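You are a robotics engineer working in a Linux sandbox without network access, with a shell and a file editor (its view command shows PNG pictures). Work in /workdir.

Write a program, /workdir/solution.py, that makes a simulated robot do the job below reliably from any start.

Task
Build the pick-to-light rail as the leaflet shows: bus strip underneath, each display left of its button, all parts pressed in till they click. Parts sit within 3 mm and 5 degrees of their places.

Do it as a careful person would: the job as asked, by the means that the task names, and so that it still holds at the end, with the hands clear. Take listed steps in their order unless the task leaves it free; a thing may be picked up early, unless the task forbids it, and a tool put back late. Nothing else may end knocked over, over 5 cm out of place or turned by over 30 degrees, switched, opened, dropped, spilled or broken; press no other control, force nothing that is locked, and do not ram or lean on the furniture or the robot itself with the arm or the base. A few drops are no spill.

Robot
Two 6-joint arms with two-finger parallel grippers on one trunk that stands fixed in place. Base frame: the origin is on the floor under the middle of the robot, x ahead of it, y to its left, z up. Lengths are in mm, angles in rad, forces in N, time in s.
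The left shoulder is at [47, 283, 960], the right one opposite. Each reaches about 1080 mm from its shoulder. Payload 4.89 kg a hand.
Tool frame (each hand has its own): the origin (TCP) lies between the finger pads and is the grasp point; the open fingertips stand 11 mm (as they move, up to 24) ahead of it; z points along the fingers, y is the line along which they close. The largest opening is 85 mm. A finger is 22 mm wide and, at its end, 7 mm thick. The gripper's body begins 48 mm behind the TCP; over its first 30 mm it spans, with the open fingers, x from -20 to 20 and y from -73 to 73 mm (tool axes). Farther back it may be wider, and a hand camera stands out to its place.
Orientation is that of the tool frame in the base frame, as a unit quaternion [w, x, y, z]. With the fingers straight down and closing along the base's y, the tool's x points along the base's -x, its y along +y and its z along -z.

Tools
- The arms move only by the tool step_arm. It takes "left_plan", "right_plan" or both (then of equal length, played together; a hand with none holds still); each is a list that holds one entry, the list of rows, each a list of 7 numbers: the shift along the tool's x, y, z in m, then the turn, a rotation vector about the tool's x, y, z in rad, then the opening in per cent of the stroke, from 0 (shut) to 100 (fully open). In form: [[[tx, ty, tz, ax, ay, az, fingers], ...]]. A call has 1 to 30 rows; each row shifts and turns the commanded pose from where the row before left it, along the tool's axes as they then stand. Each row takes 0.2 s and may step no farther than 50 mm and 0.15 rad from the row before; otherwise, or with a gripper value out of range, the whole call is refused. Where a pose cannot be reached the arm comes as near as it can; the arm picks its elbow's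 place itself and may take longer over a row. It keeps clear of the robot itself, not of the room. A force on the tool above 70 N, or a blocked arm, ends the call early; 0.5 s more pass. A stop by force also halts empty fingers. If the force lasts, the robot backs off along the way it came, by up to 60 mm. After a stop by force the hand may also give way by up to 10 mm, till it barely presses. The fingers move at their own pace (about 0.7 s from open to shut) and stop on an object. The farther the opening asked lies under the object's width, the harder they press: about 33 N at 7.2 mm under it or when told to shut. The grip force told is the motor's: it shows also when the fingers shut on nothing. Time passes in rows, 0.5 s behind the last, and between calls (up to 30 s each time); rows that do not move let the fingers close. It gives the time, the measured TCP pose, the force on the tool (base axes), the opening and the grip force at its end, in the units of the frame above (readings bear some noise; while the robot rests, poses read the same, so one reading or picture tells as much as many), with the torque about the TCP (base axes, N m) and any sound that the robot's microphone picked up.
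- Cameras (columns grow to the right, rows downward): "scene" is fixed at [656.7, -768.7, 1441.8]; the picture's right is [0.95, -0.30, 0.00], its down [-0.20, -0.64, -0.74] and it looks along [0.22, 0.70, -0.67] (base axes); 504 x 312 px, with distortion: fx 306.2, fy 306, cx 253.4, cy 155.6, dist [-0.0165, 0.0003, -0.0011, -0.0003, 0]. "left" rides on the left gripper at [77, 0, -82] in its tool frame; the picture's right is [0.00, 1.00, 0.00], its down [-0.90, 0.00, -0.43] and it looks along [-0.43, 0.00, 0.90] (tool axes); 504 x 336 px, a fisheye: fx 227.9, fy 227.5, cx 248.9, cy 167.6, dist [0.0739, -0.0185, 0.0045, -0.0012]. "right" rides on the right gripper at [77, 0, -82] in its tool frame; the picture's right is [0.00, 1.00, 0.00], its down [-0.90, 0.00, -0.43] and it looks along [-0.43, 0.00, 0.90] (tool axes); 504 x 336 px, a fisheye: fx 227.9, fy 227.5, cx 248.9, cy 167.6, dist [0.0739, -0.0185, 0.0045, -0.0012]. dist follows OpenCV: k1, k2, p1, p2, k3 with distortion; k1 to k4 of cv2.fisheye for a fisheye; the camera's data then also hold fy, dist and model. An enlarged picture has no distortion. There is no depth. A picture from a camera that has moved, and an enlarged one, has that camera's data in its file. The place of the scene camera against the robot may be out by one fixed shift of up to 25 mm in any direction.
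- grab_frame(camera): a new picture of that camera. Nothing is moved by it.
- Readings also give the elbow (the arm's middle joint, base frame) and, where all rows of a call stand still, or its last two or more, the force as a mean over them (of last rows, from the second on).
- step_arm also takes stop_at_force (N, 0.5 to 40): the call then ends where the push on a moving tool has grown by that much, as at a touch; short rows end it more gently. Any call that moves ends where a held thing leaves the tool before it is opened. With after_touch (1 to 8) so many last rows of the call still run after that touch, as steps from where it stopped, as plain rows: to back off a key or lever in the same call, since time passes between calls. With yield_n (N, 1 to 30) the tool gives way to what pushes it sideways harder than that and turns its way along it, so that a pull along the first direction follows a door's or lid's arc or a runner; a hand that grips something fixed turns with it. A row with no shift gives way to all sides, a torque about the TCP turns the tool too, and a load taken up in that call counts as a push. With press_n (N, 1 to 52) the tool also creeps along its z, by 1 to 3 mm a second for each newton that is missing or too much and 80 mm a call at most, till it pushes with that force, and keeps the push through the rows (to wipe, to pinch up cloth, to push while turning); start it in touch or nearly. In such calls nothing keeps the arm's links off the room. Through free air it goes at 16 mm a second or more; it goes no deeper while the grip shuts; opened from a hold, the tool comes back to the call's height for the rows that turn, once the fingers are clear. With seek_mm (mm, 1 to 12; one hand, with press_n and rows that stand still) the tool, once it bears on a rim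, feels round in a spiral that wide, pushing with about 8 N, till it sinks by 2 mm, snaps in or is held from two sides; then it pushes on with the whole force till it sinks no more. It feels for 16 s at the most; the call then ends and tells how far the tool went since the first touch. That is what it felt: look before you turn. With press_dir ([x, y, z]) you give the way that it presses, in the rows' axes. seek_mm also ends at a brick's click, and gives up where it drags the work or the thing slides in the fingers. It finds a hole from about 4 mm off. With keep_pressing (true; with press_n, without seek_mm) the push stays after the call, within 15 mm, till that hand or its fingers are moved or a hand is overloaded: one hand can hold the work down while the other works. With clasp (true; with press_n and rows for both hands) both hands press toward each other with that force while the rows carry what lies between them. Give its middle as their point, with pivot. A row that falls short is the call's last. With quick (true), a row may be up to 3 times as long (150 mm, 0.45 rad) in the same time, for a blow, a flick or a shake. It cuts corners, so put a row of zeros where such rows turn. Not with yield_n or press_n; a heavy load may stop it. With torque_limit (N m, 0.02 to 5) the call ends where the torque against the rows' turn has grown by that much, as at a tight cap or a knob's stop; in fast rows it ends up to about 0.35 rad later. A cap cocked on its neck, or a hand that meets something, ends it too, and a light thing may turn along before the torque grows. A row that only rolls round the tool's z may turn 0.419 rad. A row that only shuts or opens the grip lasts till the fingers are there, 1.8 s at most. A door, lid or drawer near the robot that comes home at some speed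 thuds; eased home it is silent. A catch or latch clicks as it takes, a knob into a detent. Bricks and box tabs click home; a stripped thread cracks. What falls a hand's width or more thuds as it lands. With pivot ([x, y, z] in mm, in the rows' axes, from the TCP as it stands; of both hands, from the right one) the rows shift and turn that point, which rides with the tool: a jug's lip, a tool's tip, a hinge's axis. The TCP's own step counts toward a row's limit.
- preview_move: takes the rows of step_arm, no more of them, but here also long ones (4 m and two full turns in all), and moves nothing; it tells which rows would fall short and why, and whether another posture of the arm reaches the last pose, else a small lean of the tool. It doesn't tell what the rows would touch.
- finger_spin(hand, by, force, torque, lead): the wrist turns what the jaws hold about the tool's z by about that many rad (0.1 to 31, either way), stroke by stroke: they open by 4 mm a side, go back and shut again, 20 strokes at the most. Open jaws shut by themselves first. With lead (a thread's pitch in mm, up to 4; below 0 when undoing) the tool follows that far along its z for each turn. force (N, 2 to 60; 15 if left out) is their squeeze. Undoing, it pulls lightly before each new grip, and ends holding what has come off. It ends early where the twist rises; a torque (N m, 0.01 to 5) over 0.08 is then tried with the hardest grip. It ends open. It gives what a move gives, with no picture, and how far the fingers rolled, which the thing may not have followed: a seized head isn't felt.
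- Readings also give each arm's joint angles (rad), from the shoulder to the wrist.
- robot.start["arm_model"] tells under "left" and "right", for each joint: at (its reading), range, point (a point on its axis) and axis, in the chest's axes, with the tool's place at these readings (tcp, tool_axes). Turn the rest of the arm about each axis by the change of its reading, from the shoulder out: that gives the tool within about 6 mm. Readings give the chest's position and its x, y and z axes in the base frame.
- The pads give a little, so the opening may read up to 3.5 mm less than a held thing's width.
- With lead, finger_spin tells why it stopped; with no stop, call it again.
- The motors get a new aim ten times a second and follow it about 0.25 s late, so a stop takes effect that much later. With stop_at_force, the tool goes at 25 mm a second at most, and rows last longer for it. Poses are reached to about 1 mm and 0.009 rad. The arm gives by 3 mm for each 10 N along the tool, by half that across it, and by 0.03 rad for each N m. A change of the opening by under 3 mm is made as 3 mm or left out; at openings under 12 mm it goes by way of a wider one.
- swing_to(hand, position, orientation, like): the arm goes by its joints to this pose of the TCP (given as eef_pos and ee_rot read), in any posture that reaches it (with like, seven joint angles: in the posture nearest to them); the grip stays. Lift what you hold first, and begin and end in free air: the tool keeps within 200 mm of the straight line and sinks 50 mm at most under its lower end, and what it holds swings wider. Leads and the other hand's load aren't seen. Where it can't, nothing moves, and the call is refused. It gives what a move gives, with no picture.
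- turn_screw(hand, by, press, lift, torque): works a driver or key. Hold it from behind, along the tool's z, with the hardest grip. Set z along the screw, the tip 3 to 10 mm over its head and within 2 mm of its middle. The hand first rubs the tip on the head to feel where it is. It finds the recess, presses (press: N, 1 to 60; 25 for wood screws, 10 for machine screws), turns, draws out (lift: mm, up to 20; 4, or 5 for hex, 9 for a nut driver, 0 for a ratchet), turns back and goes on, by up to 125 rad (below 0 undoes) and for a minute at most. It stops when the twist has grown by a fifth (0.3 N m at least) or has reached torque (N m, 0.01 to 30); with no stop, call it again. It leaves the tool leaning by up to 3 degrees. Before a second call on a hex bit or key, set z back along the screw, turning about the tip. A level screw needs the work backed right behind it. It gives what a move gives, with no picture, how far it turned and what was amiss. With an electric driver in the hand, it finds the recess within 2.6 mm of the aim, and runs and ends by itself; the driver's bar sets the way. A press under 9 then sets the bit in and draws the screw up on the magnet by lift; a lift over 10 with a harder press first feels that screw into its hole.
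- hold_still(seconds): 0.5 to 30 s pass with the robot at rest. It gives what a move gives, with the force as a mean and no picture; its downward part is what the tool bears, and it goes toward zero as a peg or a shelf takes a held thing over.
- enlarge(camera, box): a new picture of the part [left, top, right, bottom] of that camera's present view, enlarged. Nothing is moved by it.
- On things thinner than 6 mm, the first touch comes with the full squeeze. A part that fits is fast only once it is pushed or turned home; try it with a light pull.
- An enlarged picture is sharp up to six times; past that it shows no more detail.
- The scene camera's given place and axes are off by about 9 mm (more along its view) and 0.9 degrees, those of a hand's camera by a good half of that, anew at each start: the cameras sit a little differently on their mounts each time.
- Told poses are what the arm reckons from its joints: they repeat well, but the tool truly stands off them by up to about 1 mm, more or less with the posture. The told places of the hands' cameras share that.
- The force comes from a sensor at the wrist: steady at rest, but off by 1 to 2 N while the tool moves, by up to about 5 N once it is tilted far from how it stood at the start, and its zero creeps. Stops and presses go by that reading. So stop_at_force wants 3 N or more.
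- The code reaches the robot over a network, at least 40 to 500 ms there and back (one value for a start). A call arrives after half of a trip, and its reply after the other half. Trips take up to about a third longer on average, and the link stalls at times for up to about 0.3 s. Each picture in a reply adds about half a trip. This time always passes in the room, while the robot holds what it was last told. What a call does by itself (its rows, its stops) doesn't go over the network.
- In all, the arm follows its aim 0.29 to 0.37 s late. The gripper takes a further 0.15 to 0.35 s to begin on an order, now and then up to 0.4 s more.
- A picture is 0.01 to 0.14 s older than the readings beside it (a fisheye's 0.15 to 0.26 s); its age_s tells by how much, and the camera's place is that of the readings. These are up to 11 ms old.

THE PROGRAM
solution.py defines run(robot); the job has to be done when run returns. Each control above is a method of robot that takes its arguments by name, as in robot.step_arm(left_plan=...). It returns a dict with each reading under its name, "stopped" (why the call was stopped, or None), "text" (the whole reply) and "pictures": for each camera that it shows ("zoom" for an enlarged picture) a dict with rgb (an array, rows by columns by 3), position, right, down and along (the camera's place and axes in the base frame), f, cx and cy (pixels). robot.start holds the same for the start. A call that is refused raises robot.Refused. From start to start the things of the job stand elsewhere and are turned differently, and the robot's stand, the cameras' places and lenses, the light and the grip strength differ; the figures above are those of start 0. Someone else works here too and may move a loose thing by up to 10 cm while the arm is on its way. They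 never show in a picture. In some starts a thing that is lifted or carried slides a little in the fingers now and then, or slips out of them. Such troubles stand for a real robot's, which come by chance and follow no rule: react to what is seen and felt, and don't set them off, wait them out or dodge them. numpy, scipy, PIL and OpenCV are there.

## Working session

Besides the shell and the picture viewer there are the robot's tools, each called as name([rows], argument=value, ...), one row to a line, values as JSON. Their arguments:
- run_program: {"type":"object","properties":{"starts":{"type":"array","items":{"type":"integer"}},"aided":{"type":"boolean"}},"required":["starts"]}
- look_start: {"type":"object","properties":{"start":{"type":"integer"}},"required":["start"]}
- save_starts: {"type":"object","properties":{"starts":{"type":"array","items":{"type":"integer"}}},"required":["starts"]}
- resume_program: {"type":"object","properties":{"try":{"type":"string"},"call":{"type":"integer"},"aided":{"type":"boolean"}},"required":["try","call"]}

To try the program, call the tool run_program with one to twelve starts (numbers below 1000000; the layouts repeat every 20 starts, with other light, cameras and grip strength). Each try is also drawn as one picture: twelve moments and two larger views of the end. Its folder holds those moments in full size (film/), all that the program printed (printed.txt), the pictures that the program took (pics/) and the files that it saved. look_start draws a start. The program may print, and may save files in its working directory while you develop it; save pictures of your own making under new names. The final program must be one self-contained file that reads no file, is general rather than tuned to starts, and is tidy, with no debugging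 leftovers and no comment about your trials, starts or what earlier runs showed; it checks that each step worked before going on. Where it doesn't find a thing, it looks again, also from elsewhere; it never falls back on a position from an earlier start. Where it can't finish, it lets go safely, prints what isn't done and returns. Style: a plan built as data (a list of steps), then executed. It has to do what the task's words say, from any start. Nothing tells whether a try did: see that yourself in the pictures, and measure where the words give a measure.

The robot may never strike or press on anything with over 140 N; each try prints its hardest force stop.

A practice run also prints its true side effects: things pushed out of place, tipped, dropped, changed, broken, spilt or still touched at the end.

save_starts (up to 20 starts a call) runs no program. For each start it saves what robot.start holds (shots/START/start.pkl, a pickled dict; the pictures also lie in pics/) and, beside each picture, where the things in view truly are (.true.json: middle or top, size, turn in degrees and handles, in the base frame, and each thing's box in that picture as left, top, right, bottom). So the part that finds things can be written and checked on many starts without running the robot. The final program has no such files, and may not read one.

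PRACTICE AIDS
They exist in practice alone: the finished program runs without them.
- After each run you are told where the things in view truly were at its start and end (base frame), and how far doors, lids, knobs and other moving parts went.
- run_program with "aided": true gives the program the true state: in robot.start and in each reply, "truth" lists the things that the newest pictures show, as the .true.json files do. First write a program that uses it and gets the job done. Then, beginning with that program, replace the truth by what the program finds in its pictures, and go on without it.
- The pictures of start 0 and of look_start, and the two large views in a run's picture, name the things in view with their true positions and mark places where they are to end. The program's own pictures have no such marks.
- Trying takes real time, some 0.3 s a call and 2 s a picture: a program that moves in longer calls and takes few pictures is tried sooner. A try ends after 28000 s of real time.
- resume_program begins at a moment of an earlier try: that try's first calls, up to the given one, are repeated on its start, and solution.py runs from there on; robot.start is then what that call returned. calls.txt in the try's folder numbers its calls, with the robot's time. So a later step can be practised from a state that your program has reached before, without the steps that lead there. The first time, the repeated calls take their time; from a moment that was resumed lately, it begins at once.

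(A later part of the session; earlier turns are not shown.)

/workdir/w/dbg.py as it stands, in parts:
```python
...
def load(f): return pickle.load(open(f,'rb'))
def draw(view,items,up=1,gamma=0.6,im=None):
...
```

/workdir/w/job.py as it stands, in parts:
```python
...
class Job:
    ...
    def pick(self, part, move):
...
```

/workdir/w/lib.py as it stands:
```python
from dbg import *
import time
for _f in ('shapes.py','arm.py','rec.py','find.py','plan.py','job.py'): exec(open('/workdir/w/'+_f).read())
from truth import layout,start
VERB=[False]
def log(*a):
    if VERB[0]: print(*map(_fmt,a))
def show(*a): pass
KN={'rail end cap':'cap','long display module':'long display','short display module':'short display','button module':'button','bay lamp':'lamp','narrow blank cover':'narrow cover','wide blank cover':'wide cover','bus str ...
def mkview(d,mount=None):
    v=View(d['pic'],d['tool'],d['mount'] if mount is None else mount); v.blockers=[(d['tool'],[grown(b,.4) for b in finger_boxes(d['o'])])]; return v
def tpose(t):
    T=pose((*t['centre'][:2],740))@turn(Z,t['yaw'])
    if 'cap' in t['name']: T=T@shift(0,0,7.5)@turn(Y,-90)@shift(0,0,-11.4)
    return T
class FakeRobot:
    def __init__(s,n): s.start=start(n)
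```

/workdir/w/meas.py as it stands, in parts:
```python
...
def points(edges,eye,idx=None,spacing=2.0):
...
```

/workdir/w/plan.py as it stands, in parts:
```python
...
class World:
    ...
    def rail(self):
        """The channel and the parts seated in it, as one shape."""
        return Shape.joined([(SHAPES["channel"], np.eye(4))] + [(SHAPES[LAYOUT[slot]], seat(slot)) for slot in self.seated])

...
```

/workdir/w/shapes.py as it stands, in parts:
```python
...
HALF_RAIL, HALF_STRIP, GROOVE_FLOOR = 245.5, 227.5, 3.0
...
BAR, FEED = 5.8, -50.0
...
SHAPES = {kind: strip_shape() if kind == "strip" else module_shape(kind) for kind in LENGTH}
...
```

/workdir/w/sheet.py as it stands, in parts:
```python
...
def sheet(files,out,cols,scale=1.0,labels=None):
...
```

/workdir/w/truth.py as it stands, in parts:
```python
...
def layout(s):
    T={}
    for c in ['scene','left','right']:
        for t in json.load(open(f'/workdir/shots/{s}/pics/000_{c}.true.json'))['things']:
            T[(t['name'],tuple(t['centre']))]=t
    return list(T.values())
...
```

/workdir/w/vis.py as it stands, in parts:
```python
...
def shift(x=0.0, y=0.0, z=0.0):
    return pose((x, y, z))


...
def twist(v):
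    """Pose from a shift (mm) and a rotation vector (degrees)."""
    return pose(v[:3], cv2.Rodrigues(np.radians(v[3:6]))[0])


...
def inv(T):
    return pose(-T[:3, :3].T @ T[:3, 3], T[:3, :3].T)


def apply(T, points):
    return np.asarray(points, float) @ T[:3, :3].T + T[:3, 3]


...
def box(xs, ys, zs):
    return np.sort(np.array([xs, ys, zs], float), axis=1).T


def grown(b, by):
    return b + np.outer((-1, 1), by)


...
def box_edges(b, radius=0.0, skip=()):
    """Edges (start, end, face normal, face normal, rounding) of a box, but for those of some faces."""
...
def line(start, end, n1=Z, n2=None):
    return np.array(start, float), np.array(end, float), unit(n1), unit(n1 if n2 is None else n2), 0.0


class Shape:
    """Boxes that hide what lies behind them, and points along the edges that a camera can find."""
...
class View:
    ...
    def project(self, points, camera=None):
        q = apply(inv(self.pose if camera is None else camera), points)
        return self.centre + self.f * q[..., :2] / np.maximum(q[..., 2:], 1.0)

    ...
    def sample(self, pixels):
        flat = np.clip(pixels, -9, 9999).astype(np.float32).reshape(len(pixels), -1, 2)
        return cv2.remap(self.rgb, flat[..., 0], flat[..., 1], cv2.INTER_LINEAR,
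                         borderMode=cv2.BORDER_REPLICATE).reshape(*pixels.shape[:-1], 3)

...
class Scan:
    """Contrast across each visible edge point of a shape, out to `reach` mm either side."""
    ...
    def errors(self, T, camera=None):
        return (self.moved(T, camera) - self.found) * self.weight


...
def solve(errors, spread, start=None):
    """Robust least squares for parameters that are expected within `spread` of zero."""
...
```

```bash
cd /workdir/w && R=../runs/016_start; python sheet.py a.png 4 1 ${R}0/o014.jpg ${R}0/o015.jpg ${R}0/o017.jpg ${R}0/o018.jpg ${R}11/o014.jpg ${R}11/o015.jpg ${R}11/o017.jpg ${R}11/o018.jpg; cat dbg.py sheet.py dims.py bundle.py truth.py
```

```text
import numpy as np, cv2, pickle, glob
from sheet import sheet
np.set_printoptions(precision=2,suppress=True,linewidth=200)
def load(f): return pickle.load(open(f,'rb'))
def draw(view,items,up=1,gamma=0.6,im=None):
    if im is None:
        im=np.ascontiguousarray((255*(view.rgb/255.)**gamma).astype(np.uint8)); im=cv2.resize(im,None,fx=up,fy=up,interpolation=cv2.INTER_CUBIC)
    for k,it in enumerate(items):
        shape,T=it[:2]; P=shape.outline(T,view.eye,[*(it[2] if len(it)>2 else ()),*view.blockers])[0]
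        for u,v in (view.project(P@T[:3,:3].T+T[:3,3])+.5)*up-.5:
            if abs(u)<5000 and abs(v)<5000: cv2.circle(im,(int(u*16),int(v*16)),12,[(0,255,255),(255,0,255),(0,255,0)][k%3],-1,cv2.LINE_AA,4)
    return im

from vis import *
M0=pose((77,0,-82),Rotation.from_matrix(np.array([[0,-.9026,-.4305],[1,0,0],[0,-.4305,.9026]])).as_matrix())
def oldview(d,fix=np.zeros(6)):
    return View(d['pic'],pose(d['p'],camera_pose(d['pic'])[:3,:3]@M0[:3,:3].T),M0@twist(fix))
import sys
from PIL import Image, ImageDraw
def sheet(files,out,cols,scale=1.0,labels=None):
    ims=[Image.open(f).convert('RGB') if isinstance(f,str) else Image.fromarray(f) for f in files]
    ims=[i.resize((int(i.width*scale),int(i.height*scale)),Image.LANCZOS) for i in ims]
    w=max(i.width for i in ims);h=max(i.height for i in ims)
    rows=(len(ims)+cols-1)//cols
    S=Image.new('RGB',(w*cols,h*rows))
    d=ImageDraw.Draw(S)
    for k,i in enumerate(ims):
        S.paste(i,((k%cols)*w,(k//cols)*h))
        d.text(((k%cols)*w+3,(k//cols)*h+3),str(labels[k] if labels else k),fill=(255,255,0))
    S.save(out)
if __name__=='__main__':
    sheet(sys.argv[4:],sys.argv[1],int(sys.argv[2]),float(sys.argv[3]),[f.split('/')[-1] for f in sys.argv[4:]])
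from dbg import *
exec(open('shapes.py').read())
fix={'left':np.array([-2.63,1.76,7.94,0.59,-0.42,-0.5]),'right':np.array([0.46,-0.92,4.14,-0.01,0.25,-0.18])}
from truth import layout
fs=sorted(glob.glob('../runs/007_start19/p*_*.pkl'))
D={f.split('/')[-1][:-4]:load(f) for f in fs}
names={}
for k,d in D.items(): names.setdefault(int(k[1:].split('_')[0]),[]).append(d)
def mk(q):
    L,W,H,F,fw,ins,r=q
    head=box((-L/2,L/2),(-W/2,W/2),(F,H)); foot=box((ins-L/2,L/2-ins),(-fw/2,fw/2),(0,F))
    inner=lambda b:b+[[r*.45]*3,[-r*.45]*3]
    return Shape([inner(head),inner(foot)],box_edges(head,r)+box_edges(foot,r,skip=[Z]))
L0={2:15,3:83,4:20,5:57,6:30,7:37,8:20,9:57,10:30,11:37,12:45,13:15}
H0={15:22.5,83:22.5,20:18.3,57:22.5,30:18.3,37:22.5,45:20}
for i in L0:
    ds=names[i]; L=L0[i]
    views=[]
    for d in ds:
        col=np.median(d['pic']['rgb'].reshape(-1,3),0); side='left' if col[0]/col[1]>1.11 else 'right'
        views.append(oldview(d,fix[side]))
    # truth
    c=np.mean([v.on_plane([252,252],750) for v in views],0)
    t=min([t for t in layout(19) if 'rail channel' not in t['name']],key=lambda t:np.linalg.norm(np.array(t['centre'])-c))
    T=pose((*t['centre'][:2],740))@turn(Z,t['yaw'])
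    q=np.array([L,40,H0[L],8.3,33.3,1.2,0.6])
    if L==15: T=T@shift(0,0,7.5)@turn(Y,-90)@shift(0,0,-11.3)
    T0=T
    sh=mk(q)
    for it in range(2):
        T=vote(views,sh,T,[(np.r_[T[:3,:3].T@X,0,0,0],2),(np.r_[T[:3,:3].T@Y,0,0,0],2),(np.r_[0,0,0,T[:3,:3].T@Z],2)],0.4)
    fr=pose(T[:3,3])
    x=np.zeros(7+4+3*len(views)); sp=np.r_[1,1,1,1,1,1,.3,2,2,.3,2,[.25]*(3*len(views))]
    plc=lambda x,k:fr@twist(np.r_[x[7:10]+x[11+3*k:14+3*k],0,0,x[10]])@inv(fr)@T
    for reach in (1.2,.8,.5,.4):
        sh=mk(q+x[:7]); S=[Scan(v,sh,plc(x,k),reach).pick() for k,v in enumerate(views)]
        # index of points
        idx=[]
        for s in S:
            idx.append(np.array([np.argmin(np.linalg.norm(sh.points-p,axis=1)) for p in s.points]))
        x0=x.copy()
        def err(x):
            L_,W_,H_,F_,fw_,in_,r_=q+x[:7]; La,Wa,Ha,Fa,fwa,ina,ra=q+x0[:7]
            out=[]
            for k,s in enumerate(S):
                P=sh.points[idx[k]].copy(); ft=(P[:,2]<Fa-.01)
                N=P.copy()
                N[:,0]*=np.where(ft,(L_-2*in_)/(La-2*ina),L_/La); N[:,1]*=np.where(ft,fw_/fwa,W_/Wa)
                N[:,2]=np.interp(P[:,2],[0,Fa,Ha],[0,F_,H_])
                pts=N+(s.points-P)*r_/ra
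                out.append((((s.view.project(apply(plc(x,k),pts))-s.pixels)*s.normals).sum(1)-s.found)*s.weight)
            return np.concatenate(out)
        x=solve(err,sp,x)
    e=err(x)
    print(i,t['name'],t['size'],len(views),q+x[:7],'dz',round(x[9],2),'pos err',(plc(x,0)@inv(T0))[:3,:3].shape and (plc(x,0)[:3,3]-T0[:3,3]),'rms',np.median(np.abs(e)).round(2))
from vis import *
from dbg import *
from scipy.spatial import cKDTree
D0=dict(out=20.,top=17.93,inn=17.,H=18.,ledge=10,gro=7.95,t=1.3,sh=15,ridge=17,rin=8.)
D0.update({f'r{i}':v for i,v in enumerate(-244+np.cumsum([0.,16,84,21,58,30,31,38,21,58,31,38,46,16]))})
def channel(d):
    B=[];E=[]
    for s in(-1,1):
        B.append(box((-245.5,245.5),(s*d['top'],s*d['out']),(0,d['H']-.05)))
        B.append(box((-245.5,245.5),(s*d['inn'],s*d['out']),(0,16)))
        for y,z in((d['out'],d['H']),(d['top'],d['H'])): E.append(line((-245.5,s*y,z),(245.5,s*y,z)))
        for i in range(14):
            x=d[f'r{i}']; t=d['t']; y0,y1=s*8,s*17
            B.append(box((x-t+.05,x+t-.05),(y0,y1),(0,d['sh'])))
            up=[unit(np.array([q*(d['ridge']-d['sh']),0,t])) for q in(-1,1)]
            E.append(line((x,y0,d['ridge']),(x,y1,d['ridge']),*up))
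            for q,n in zip((-1,1),up):
                E.append(line((x+q*t,y0,d['sh']),(x+q*t,y1,d['sh']),q*X,n))
                if abs(i-6.5+q)<7: E.append(line((x+q*t,y0,d['ledge']),(x+q*t,y1,d['ledge']),q*X))
            if i<13: E.append(line((x+2,s*d['gro'],d['ledge']),(d[f'r{i+1}']-2,s*d['gro'],d['ledge'])))
    return B,E
def mk(d,ref=None):
    B,E=channel(d)
    if ref is None: return Shape(B,E),E
    # same topology
    out=[]
    for (a,b,*_),(a0,b0,*_) in zip(E,ref):
        L=np.linalg.norm(b0-a0); n=int(max(L-3.5,0)/max(2,L/120))+1
        s=np.linspace(1.75,L-1.75,n) if n>1 else np.array([L/2]); out.append(a+(b-a)*s[:,None]/L)
    return np.concatenate(out)
if __name__=='__main__':
    fs=sorted(glob.glob('/workdir/runs/008_start19/c*.pkl')); fs.pop(9); pics=[load(f) for f in fs]; side=[int('right' in f) for f in fs]
    keys=list(D0); n=len(keys); base=np.array([D0[k] for k in keys]); T0=shift(813,50,740)@turn(Z,-90)
    S,_=mk(D0); Ts=[]
    for p in pics:
        v=oldview(p); best=None
        for dz in(-4,0,4):
            T=vote([v],S,T0@shift(z=dz),[(np.eye(6)[0],8),(np.eye(6)[1],8),(np.eye(6)[5],.01)],.5)
            c=apply(inv(T),v.on_plane([252,252],755)); F=T@shift(c[0],0,15)
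            T,q=refine([v],S,T,[3,3,3,.5,.5,1],reaches=(1.5,1,.6,.4),frame=F)
            if best is None or q>best[0]: best=(q,T)
        Ts.append(best[1]); print(round(best[0],2),end=' ')
    print()
    x=np.zeros(n+12+3+6*len(pics))
    spread=np.r_[[.01]*n,[5,5,5,.5,.5,.5]*2,1,1,1,[.4,.4,.4,.05,.05,.05]*len(pics)]
    def cam(x,j): 
        return twist(x[n+12+3+6*j:][:6]*[1,1,1,0,0,0])@oldview(pics[j]).told@twist(x[n+6*side[j]:][:6])@twist(x[n+12+3+6*j:][:6]*[0,0,0,1,1,1])
    def chan(x): return T0@twist(np.r_[x[n+12:n+14],0,0,0,x[n+14]])
    told=[oldview(p).pose for p in pics]
    def cam(x,j):
        o=x[n+15+6*j:][:6]; return shift(*o[:3])@told[j]@twist(x[n+6*side[j]:][:6])@twist(o*[0,0,0,1,1,1])
    for it,reach in enumerate([.6,.6,.4,.4]):
        d=dict(zip(keys,base+x[:n])); S,E=mk(d); tree=cKDTree(S.points); sc=[]
        for j,p in enumerate(pics):
            v=oldview(p)
            if it==0: s=Scan(v,S,Ts[j],reach).pick()
            else: v.pose=cam(x,j); s=Scan(v,S,chan(x),reach).pick()
            s.idx=tree.query(s.points)[1]; sc.append(s)
        cache={}
        def err(x,parts=False):
            k=x[:n].tobytes()
            if k not in cache: cache[k]=mk(dict(zip(keys,base+x[:n])),E)
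            P=cache[k]; out=[]
            for j,s in enumerate(sc): s.points=P[s.idx]; out.append(s.errors(chan(x),cam(x,j)))
            return out if parts else np.concatenate(out)
        if it==0: x=least_squares(lambda x:np.r_[err(x)*.3,x/spread],x,max_nfev=4).x
        x=solve(err,spread,x)
        print(np.median(abs(err(x))),{k:round(float(v),2) for k,v in zip(keys,base+x[:n])})
    print(np.diff((base+x[:n])[10:])); print(x[n:n+12].reshape(2,6),x[n+12:n+15]); print(x[n+15:].reshape(-1,6)[:,:3].T, [round(float(np.median(abs(e))),2) for e in err(x,True)])
    pickle.dump(x[n:n+12].reshape(2,6),open('fix19.pkl','wb'))
    ims=[]
    for j in(0,2,4,6,9,16):
        v=oldview(pics[j]); v.pose=cam(x,j); ims.append(draw(v,[(S,chan(x))]))
    sheet(ims,'a.png',3)
import json,pickle
def layout(s):
    T={}
    for c in ['scene','left','right']:
        for t in json.load(open(f'/workdir/shots/{s}/pics/000_{c}.true.json'))['things']:
            T[(t['name'],tuple(t['centre']))]=t
    return list(T.values())
def start(s): return pickle.load(open(f'/workdir/shots/{s}/start.pkl','rb'))
```

View /workdir/w/a.png

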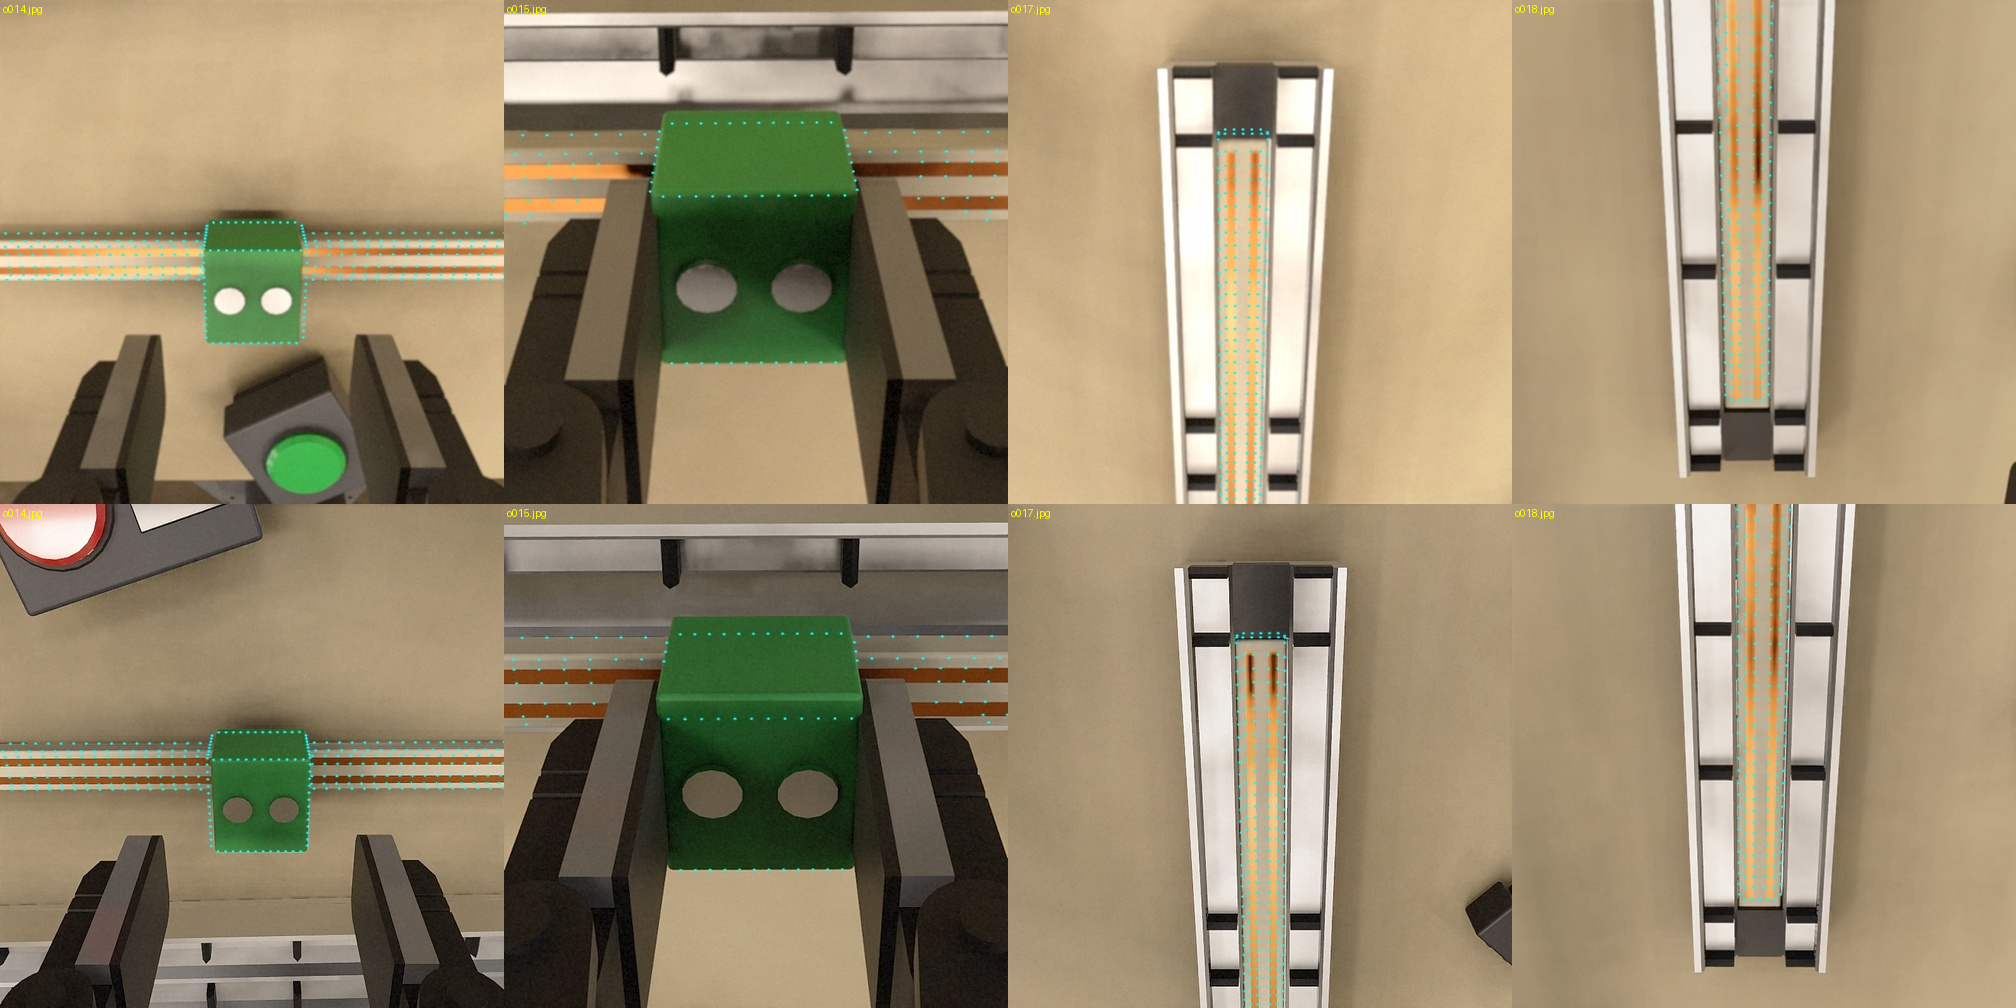

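```bash
cd /workdir/w && cat > t.py <<'E'
from lib import *
def rect(v,T,xs,ys,z,ppm=12):
    gx,gy=np.meshgrid(np.arange(*xs,1/ppm),np.arange(*ys,1/ppm))
    P=apply(T,np.dstack([gx,gy,np.full_like(gx,z)]))
    im=v.sample(v.project(P)); im=np.ascontiguousarray((255*(im/255)**.7).astype(np.uint8))
    for y in range(int(ys[0]),int(ys[1])): cv2.line(im,(0,int((y-ys[0])*ppm)),(8 if y%5 else 20,int((y-ys[0])*ppm)),(0,255,255),1)
    for x in range(int(xs[0]),int(xs[1])): cv2.line(im,(int((x-xs[0])*ppm),0),(int((x-xs[0])*ppm),8 if x%5 else 20),(0,255,255),1)
    return im,v.sample(v.project(P))
ims=[]
for s in(0,11,7):
  for n,xs in((17,(-250,-200)),(18,(200,250))):
    R=f'../runs/016_start{s}/'; v=mkview(load(R+f'v{n:03d}.pkl')); k=load(R+f'k{n:03d}rail.pkl')
    a,raw=rect(v,k['T'],xs,(-22,22),8.8); ims.append(a)
    sub=raw[:,-150:-20] if n==17 else raw[:,20:150]
    pr=sub.mean(1); g=np.linalg.norm(gaussian_filter1d(pr,2,axis=0,order=1),axis=1)
    pk=[i for i in range(1,len(g)-1) if g[i]>g[i-1] and g[i]>=g[i+1] and g[i]>1 and abs(i/12-22)<9]
    print(s,n,[(round(i/12-22,2),round(float(g[i]),1)) for i in pk], apply(inv(k['T']),v.eye))
sheet(ims,'a.png',2)
E
python t.py
```

```text
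0 17 [(-7.92, 30.3), (-6.58, 14.2), (-4.42, 8.3), (-2.25, 9.5), (1.58, 9.6), (3.75, 10.3), (5.5, 7.1), (6.08, 10.8), (6.75, 20.6), (7.92, 25.2)] [-263.17   -2.88  186.26]
0 18 [(-8.0, 24.9), (-7.0, 7.5), (-6.33, 18.0), (-4.25, 6.0), (-1.67, 6.0), (1.83, 6.8), (4.25, 6.5), (6.25, 15.9), (7.0, 10.1), (8.0, 16.5)] [110.11   0.73 193.54]
11 17 [(-8.58, 2.0), (-8.0, 44.2), (-7.5, 2.5), (-7.0, 15.1), (-6.5, 24.1), (-4.42, 8.6), (-1.92, 8.8), (1.58, 8.8), (4.08, 8.7), (5.0, 1.1), (5.83, 15.7), (6.33, 28.0), (6.83, 26.6), (7.25, 2.0), (7.5, 1.1), (8.0, 40.1), (8.58, 2.3)] [-260.29    2.6   187.05]
11 18 [(-8.67, 1.8), (-8.0, 36.6), (-6.83, 10.2), (-4.42, 8.0), (-2.0, 8.0), (1.58, 7.6), (4.08, 7.9), (5.75, 12.3), (6.25, 22.2), (6.67, 26.0), (7.17, 6.1), (8.08, 23.9), (8.67, 1.5)] [116.85  -2.89 182.93]
7 17 [(-7.92, 28.8), (-6.42, 10.4), (-4.5, 7.9), (-1.92, 8.1), (1.58, 8.9), (4.08, 8.6), (5.67, 6.3), (6.25, 11.7), (6.83, 15.5), (8.0, 25.2)] [-261.84    0.56  189.63]
7 18 [(-7.92, 25.9), (-6.5, 9.9), (-4.42, 7.0), (-2.0, 7.2), (1.58, 7.1), (4.0, 7.3), (5.67, 6.5), (6.25, 6.2), (6.83, 11.6), (8.0, 16.0)] [112.43  -1.93 189.51]
```

View /workdir/w/a.png

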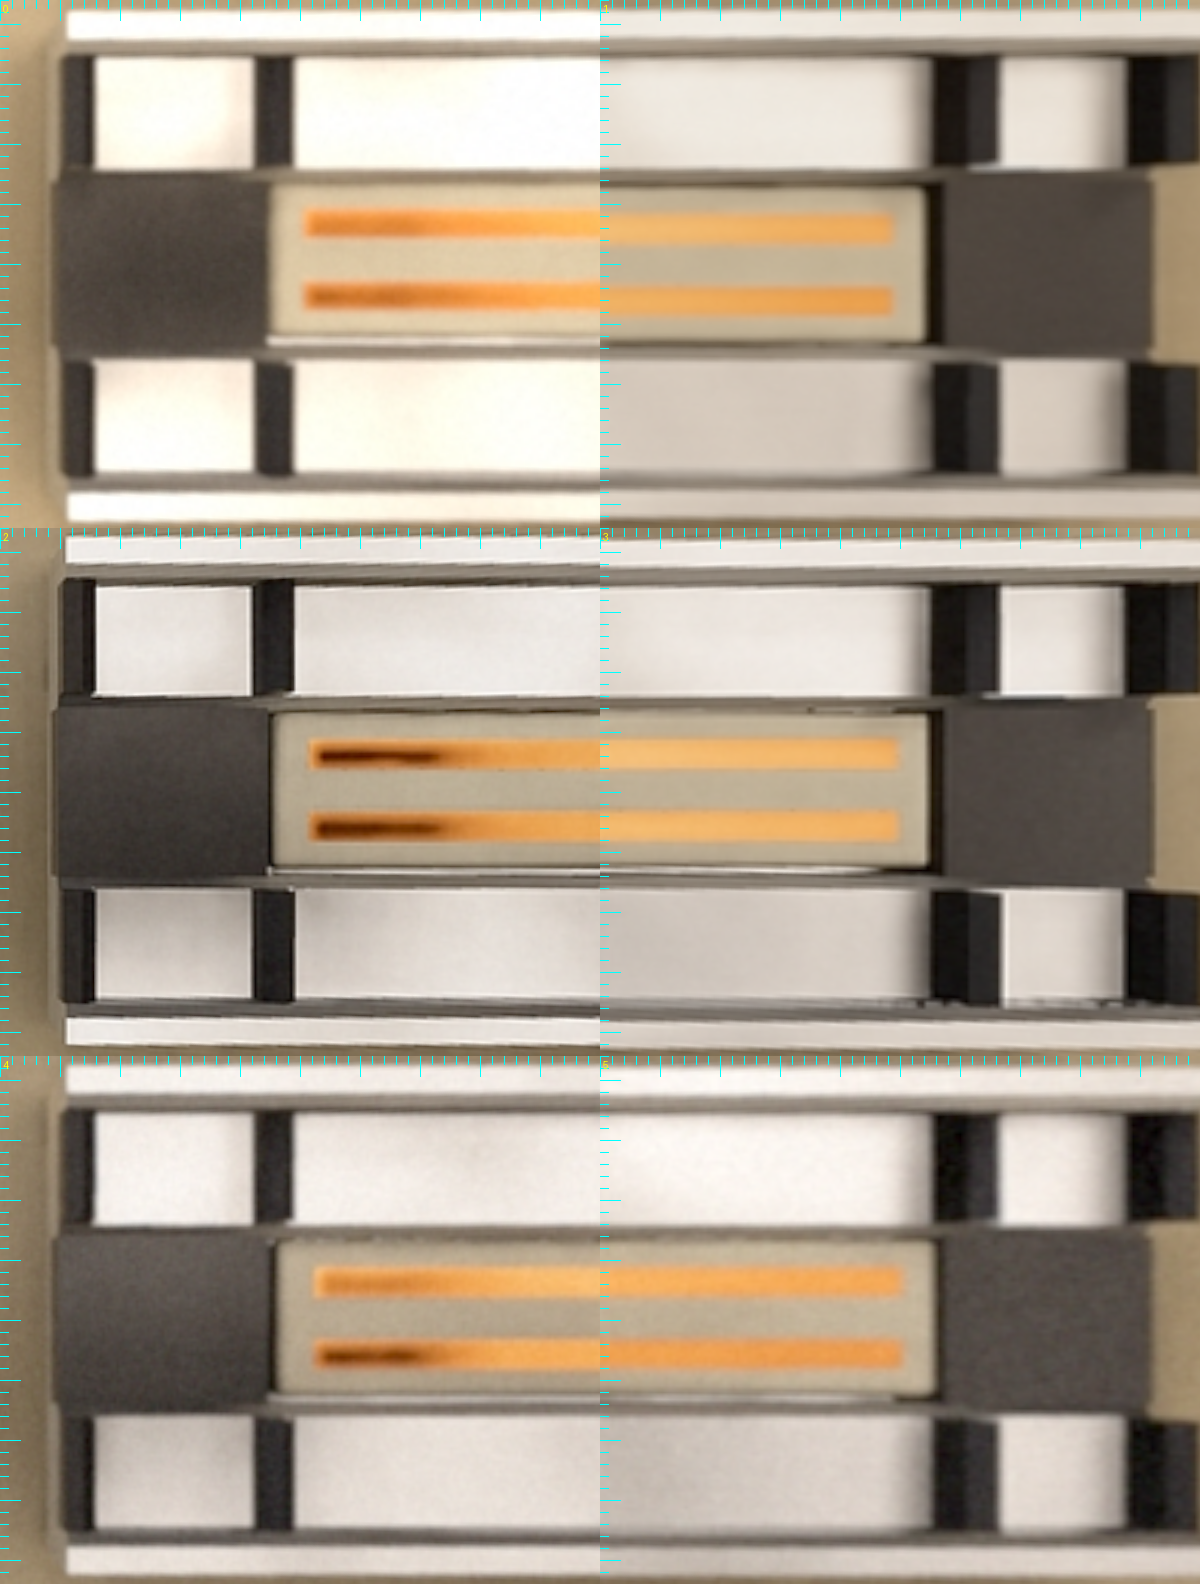

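```bash
cd /workdir/w && python - <<'E'
from truth import layout
for t in layout(0): print(t)
E
cat > t.py <<'E'
from lib import *
ims=[]
for s in(0,11,7,2):
    R=f'../runs/016_start{s}/'; v=mkview(load(R+f'v015.pkl')); k=load(R+f'k015hand.pkl')
    ims.append(draw(v,[(SHAPES['strip'],k['T0'])],up=2))
sheet(ims,'a.png',2)
E
python t.py
```

```text
{'name': 'light rail channel', 'centre': [843.0, -38.0, 749.0], 'size': [491.0, 40.0, 18.0], 'yaw': -84.0, 'tilt': 0, 'foot_top_z': [740.0, 758.0], 'box': [297, 196, 473, 246]}
{'name': 'bus strip', 'centre': [734.0, 32.0, 754.0], 'size': [455.0, 28.0, 28.0], 'yaw': -90.0, 'tilt': 0, 'foot_top_z': [740.0, 768.0], 'box': [346, 171, 490, 191]}
{'name': 'rail end cap', 'centre': [691.0, -260.0, 748.0], 'size': [15.0, 40.0, 23.0], 'yaw': 138.0, 'tilt': 90, 'foot_top_z': [740.0, 755.0], 'box': [306, 148, 330, 172]}
{'name': 'long display module', 'centre': [966.0, -358.0, 751.0], 'size': [83.0, 40.0, 23.0], 'yaw': -132.0, 'tilt': 0, 'foot_top_z': [740.0, 763.0], 'box': [242, 253, 281, 282]}
{'name': 'narrow blank cover', 'centre': [871.0, 467.0, 749.0], 'size': [20.0, 40.0, 19.0], 'yaw': -136.0, 'tilt': 0, 'foot_top_z': [740.0, 759.0], 'box': [500, 204, 511, 219]}
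{'name': 'short display module', 'centre': [702.0, 324.0, 751.0], 'size': [57.0, 40.0, 23.0], 'yaw': -158.0, 'tilt': 0, 'foot_top_z': [740.0, 763.0], 'box': [498, 152, 514, 178]}
{'name': 'wide blank cover', 'centre': [963.0, -219.0, 749.0], 'size': [30.0, 40.0, 19.0], 'yaw': -3.0, 'tilt': 0, 'foot_top_z': [740.0, 759.0], 'box': [309, 257, 329, 272]}
{'name': 'button module', 'centre': [1038.0, -46.0, 751.0], 'size': [37.0, 40.0, 23.0], 'yaw': -144.0, 'tilt': 0, 'foot_top_z': [740.0, 763.0]}
{'name': 'narrow blank cover', 'centre': [948.0, 76.0, 749.0], 'size': [20.0, 40.0, 19.0], 'yaw': -71.0, 'tilt': 0, 'foot_top_z': [740.0, 759.0], 'box': [413, 239, 425, 256]}
{'name': 'short display module', 'centre': [785.0, -431.0, 751.0], 'size': [57.0, 40.0, 23.0], 'yaw': -56.0, 'tilt': 0, 'foot_top_z': [740.0, 763.0], 'box': [207, 191, 243, 223]}
{'name': 'wide blank cover', 'centre': [835.0, 272.0, 749.0], 'size': [30.0, 40.0, 19.0], 'yaw': -31.0, 'tilt': 0, 'foot_top_z': [740.0, 759.0], 'box': [472, 198, 487, 216]}
{'name': 'button module', 'centre': [674.0, 65.0, 751.0], 'size': [37.0, 40.0, 23.0], 'yaw': 119.0, 'tilt': 0, 'foot_top_z': [740.0, 763.0], 'box': [445, 141, 464, 167]}
{'name': 'bay lamp', 'centre': [914.0, 327.0, 757.0], 'size': [45.0, 40.0, 34.0], 'yaw': 162.0, 'tilt': 0, 'foot_top_z': [740.0, 774.0], 'box': [470, 217, 488, 237]}
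{'name': 'rail end cap', 'centre': [954.0, 257.0, 748.0], 'size': [15.0, 40.0, 23.0], 'yaw': 86.0, 'tilt': 90, 'foot_top_z': [740.0, 755.0], 'box': [453, 232, 466, 247]}
```

View /workdir/w/a.png

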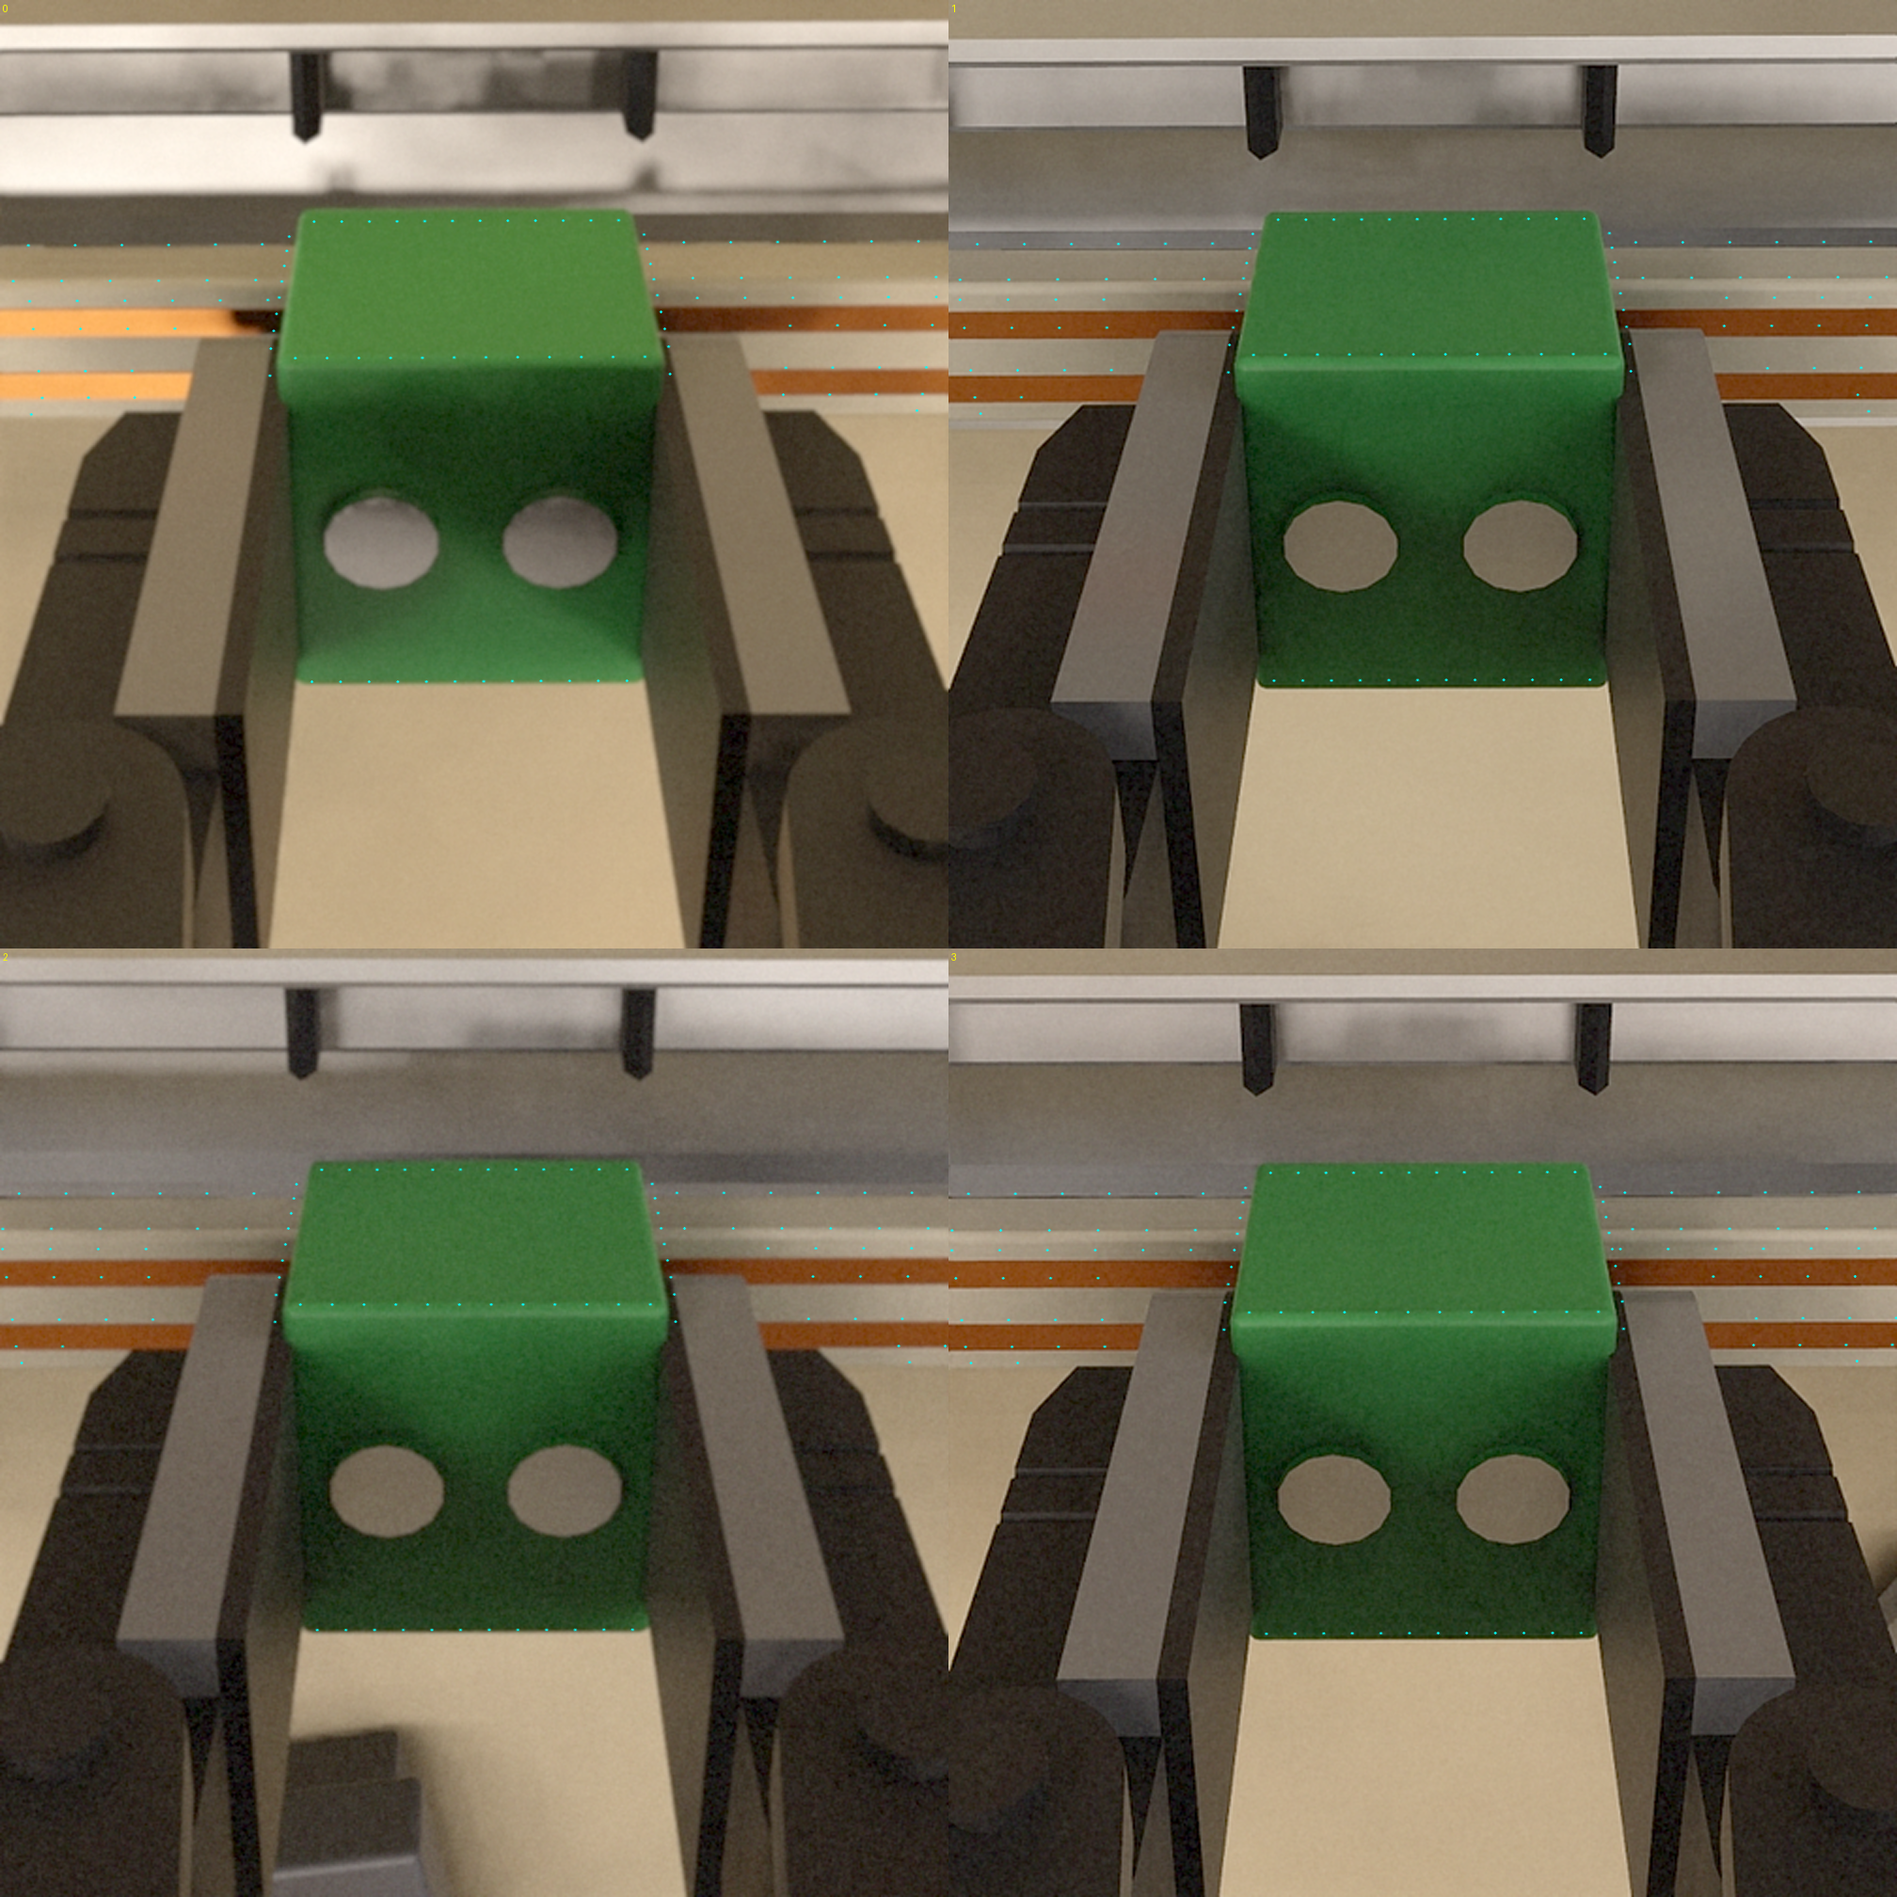

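```bash
cd /workdir/w && cat > bund.py <<'E'
from lib import *
from scipy.spatial import cKDTree
def fixed(edges,ref):
    P=[];R=[]
    for (a,b,_,_,r),(a0,b0,*_) in zip(edges,ref):
        L=np.linalg.norm(b0-a0); n=int(max(L-3.5,0)/max(2,L/120))+1
        s=np.linspace(1.75,L-1.75,n) if n>1 else np.array([L/2]); P.append(a+(b-a)*s[:,None]/L); R+=[r]*n
    return np.concatenate(P),np.array(R)[:,None]
def bundle(make,D0,SP,obs,reaches=(1.0,.7,.5,.4)):
    """obs: (view,T,frame,spread6)"""
    keys=list(D0); n=len(keys); base=np.array([D0[k] for k in keys],float)
    x=np.zeros(n+6*len(obs)); spread=np.maximum(np.r_[[SP.get(k,1) for k in keys],np.concatenate([o[3] for o in obs])],1e-3)
    plc=lambda x,j:obs[j][2]@twist(x[n+6*j:][:6])@inv(obs[j][2])@obs[j][1]
    for reach in reaches:
        B,E=make(dict(zip(keys,base+x[:n]))); S=Shape(B,E); tree=cKDTree(S.points); sc=[]
        for j,o in enumerate(obs):
            s=Scan(o[0],S,plc(x,j),reach).pick(); s.idx=tree.query(s.points)[1]; s.off=(s.points-S.points[s.idx])/np.maximum(S.radius[s.idx],1e-6); sc.append(s)
        cache={};c2={}
        def err(x,parts=False):
            k=x[:n].tobytes()
            if k not in cache: cache[k]=fixed(make(dict(zip(keys,base+x[:n])))[1],E)
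            P,R=cache[k]; out=[]
            for j,s in enumerate(sc):
                kk=(k,j,x[n+6*j:][:6].tobytes())
                if kk not in c2:
                    s.points=P[s.idx]+s.off*R[s.idx]; c2[kk]=s.errors(plc(x,j))
                out.append(c2[kk])
            return out if parts else np.concatenate(out)
        x=solve(err,spread,x)
        print(round(float(np.median(abs(err(x)))),3),{k:round(float(v),2) for k,v in zip(keys,base+x[:n])})
    return Shape(*make(dict(zip(keys,base+x[:n])))),[plc(x,j) for j in range(len(obs))],x[n:].reshape(-1,6)
E
cat > t.py <<'E'
from bund import *
def make(d):
    bar = box((-HALF_STRIP, HALF_STRIP), (-d['bw'], d['bw']), (0, d['bar']))
    block = box((FEED - d['hx'], FEED + d['hx']), (-d['hy'], d['hy']), (d['bot'], d['top']))
    neck = box((FEED - 12, FEED + 12), (-6, 6), (BAR, 9.5))
    stripes = [line((-HALF_STRIP + 3, y, d['bar']), (HALF_STRIP - 3, y, d['bar'])) for y in (-d['s2'], -d['s1'], d['s1'], d['s2'])]
    return [grown(b, -0.4) for b in (block, bar, neck)], box_edges(bar, d['rb']) + box_edges(block, d['r']) + stripes
D0=dict(bw=6.4,bar=6.5,hx=12.5,hy=14,bot=8,top=28,s1=1.75,s2=4.25,r=.8,rb=.5); SP=dict(hy=.1,top=.3,r=.3,rb=.2,s1=.05,s2=.05)
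obs=[]
for s in(0,11,7,2):
    R=f'../runs/016_start{s}/'
    for n,tag,key in((14,'pick','T'),(15,'hand','T0')):
        v=mkview(load(R+f'v{n:03d}.pkl')); k=load(R+f'k{n:03d}{tag}.pkl'); T=k[key]
        obs.append((v,T,T@shift(FEED,0,15),[1,1,.3,.2,.2,.5]))
S,Ts,x=bundle(make,D0,SP,obs); print(x)
sheet([draw(o[0],[(S,T)],up=2) for o,T in list(zip(obs,Ts))[:4]],'a.png',2)
E
python t.py
```

```text
0.236 {'bw': 6.57, 'bar': 6.23, 'hx': 12.48, 'hy': 14.0, 'bot': 7.38, 'top': 27.86, 's1': 1.75, 's2': 4.25, 'r': 0.86, 'rb': 0.83}
0.226 {'bw': 6.58, 'bar': 6.14, 'hx': 12.5, 'hy': 13.98, 'bot': 7.2, 'top': 27.84, 's1': 1.75, 's2': 4.25, 'r': 0.87, 'rb': 0.84}
0.225 {'bw': 6.58, 'bar': 6.14, 'hx': 12.5, 'hy': 13.98, 'bot': 7.21, 'top': 27.84, 's1': 1.75, 's2': 4.25, 'r': 0.87, 'rb': 0.83}
0.213 {'bw': 6.56, 'bar': 6.17, 'hx': 12.49, 'hy': 14.0, 'bot': 7.28, 'top': 27.82, 's1': 1.75, 's2': 4.25, 'r': 0.85, 'rb': 0.81}
[[-0.54  0.08 -0.04  0.01  0.01  0.02]
 [ 0.   -0.17 -0.04 -0.    0.01  0.03]
 [-0.49 -0.06  0.03 -0.01  0.   -0.  ]
 [-0.01  0.4   0.17  0.    0.    0.05]
 [-0.6  -0.05 -0.05 -0.07 -0.    0.  ]
 [-0.03  0.4  -0.17  0.05 -0.01  0.08]
 [-0.46 -0.12  0.04 -0.01 -0.   -0.01]
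 [ 0.01  0.34  0.07  0.06 -0.    0.02]]
```

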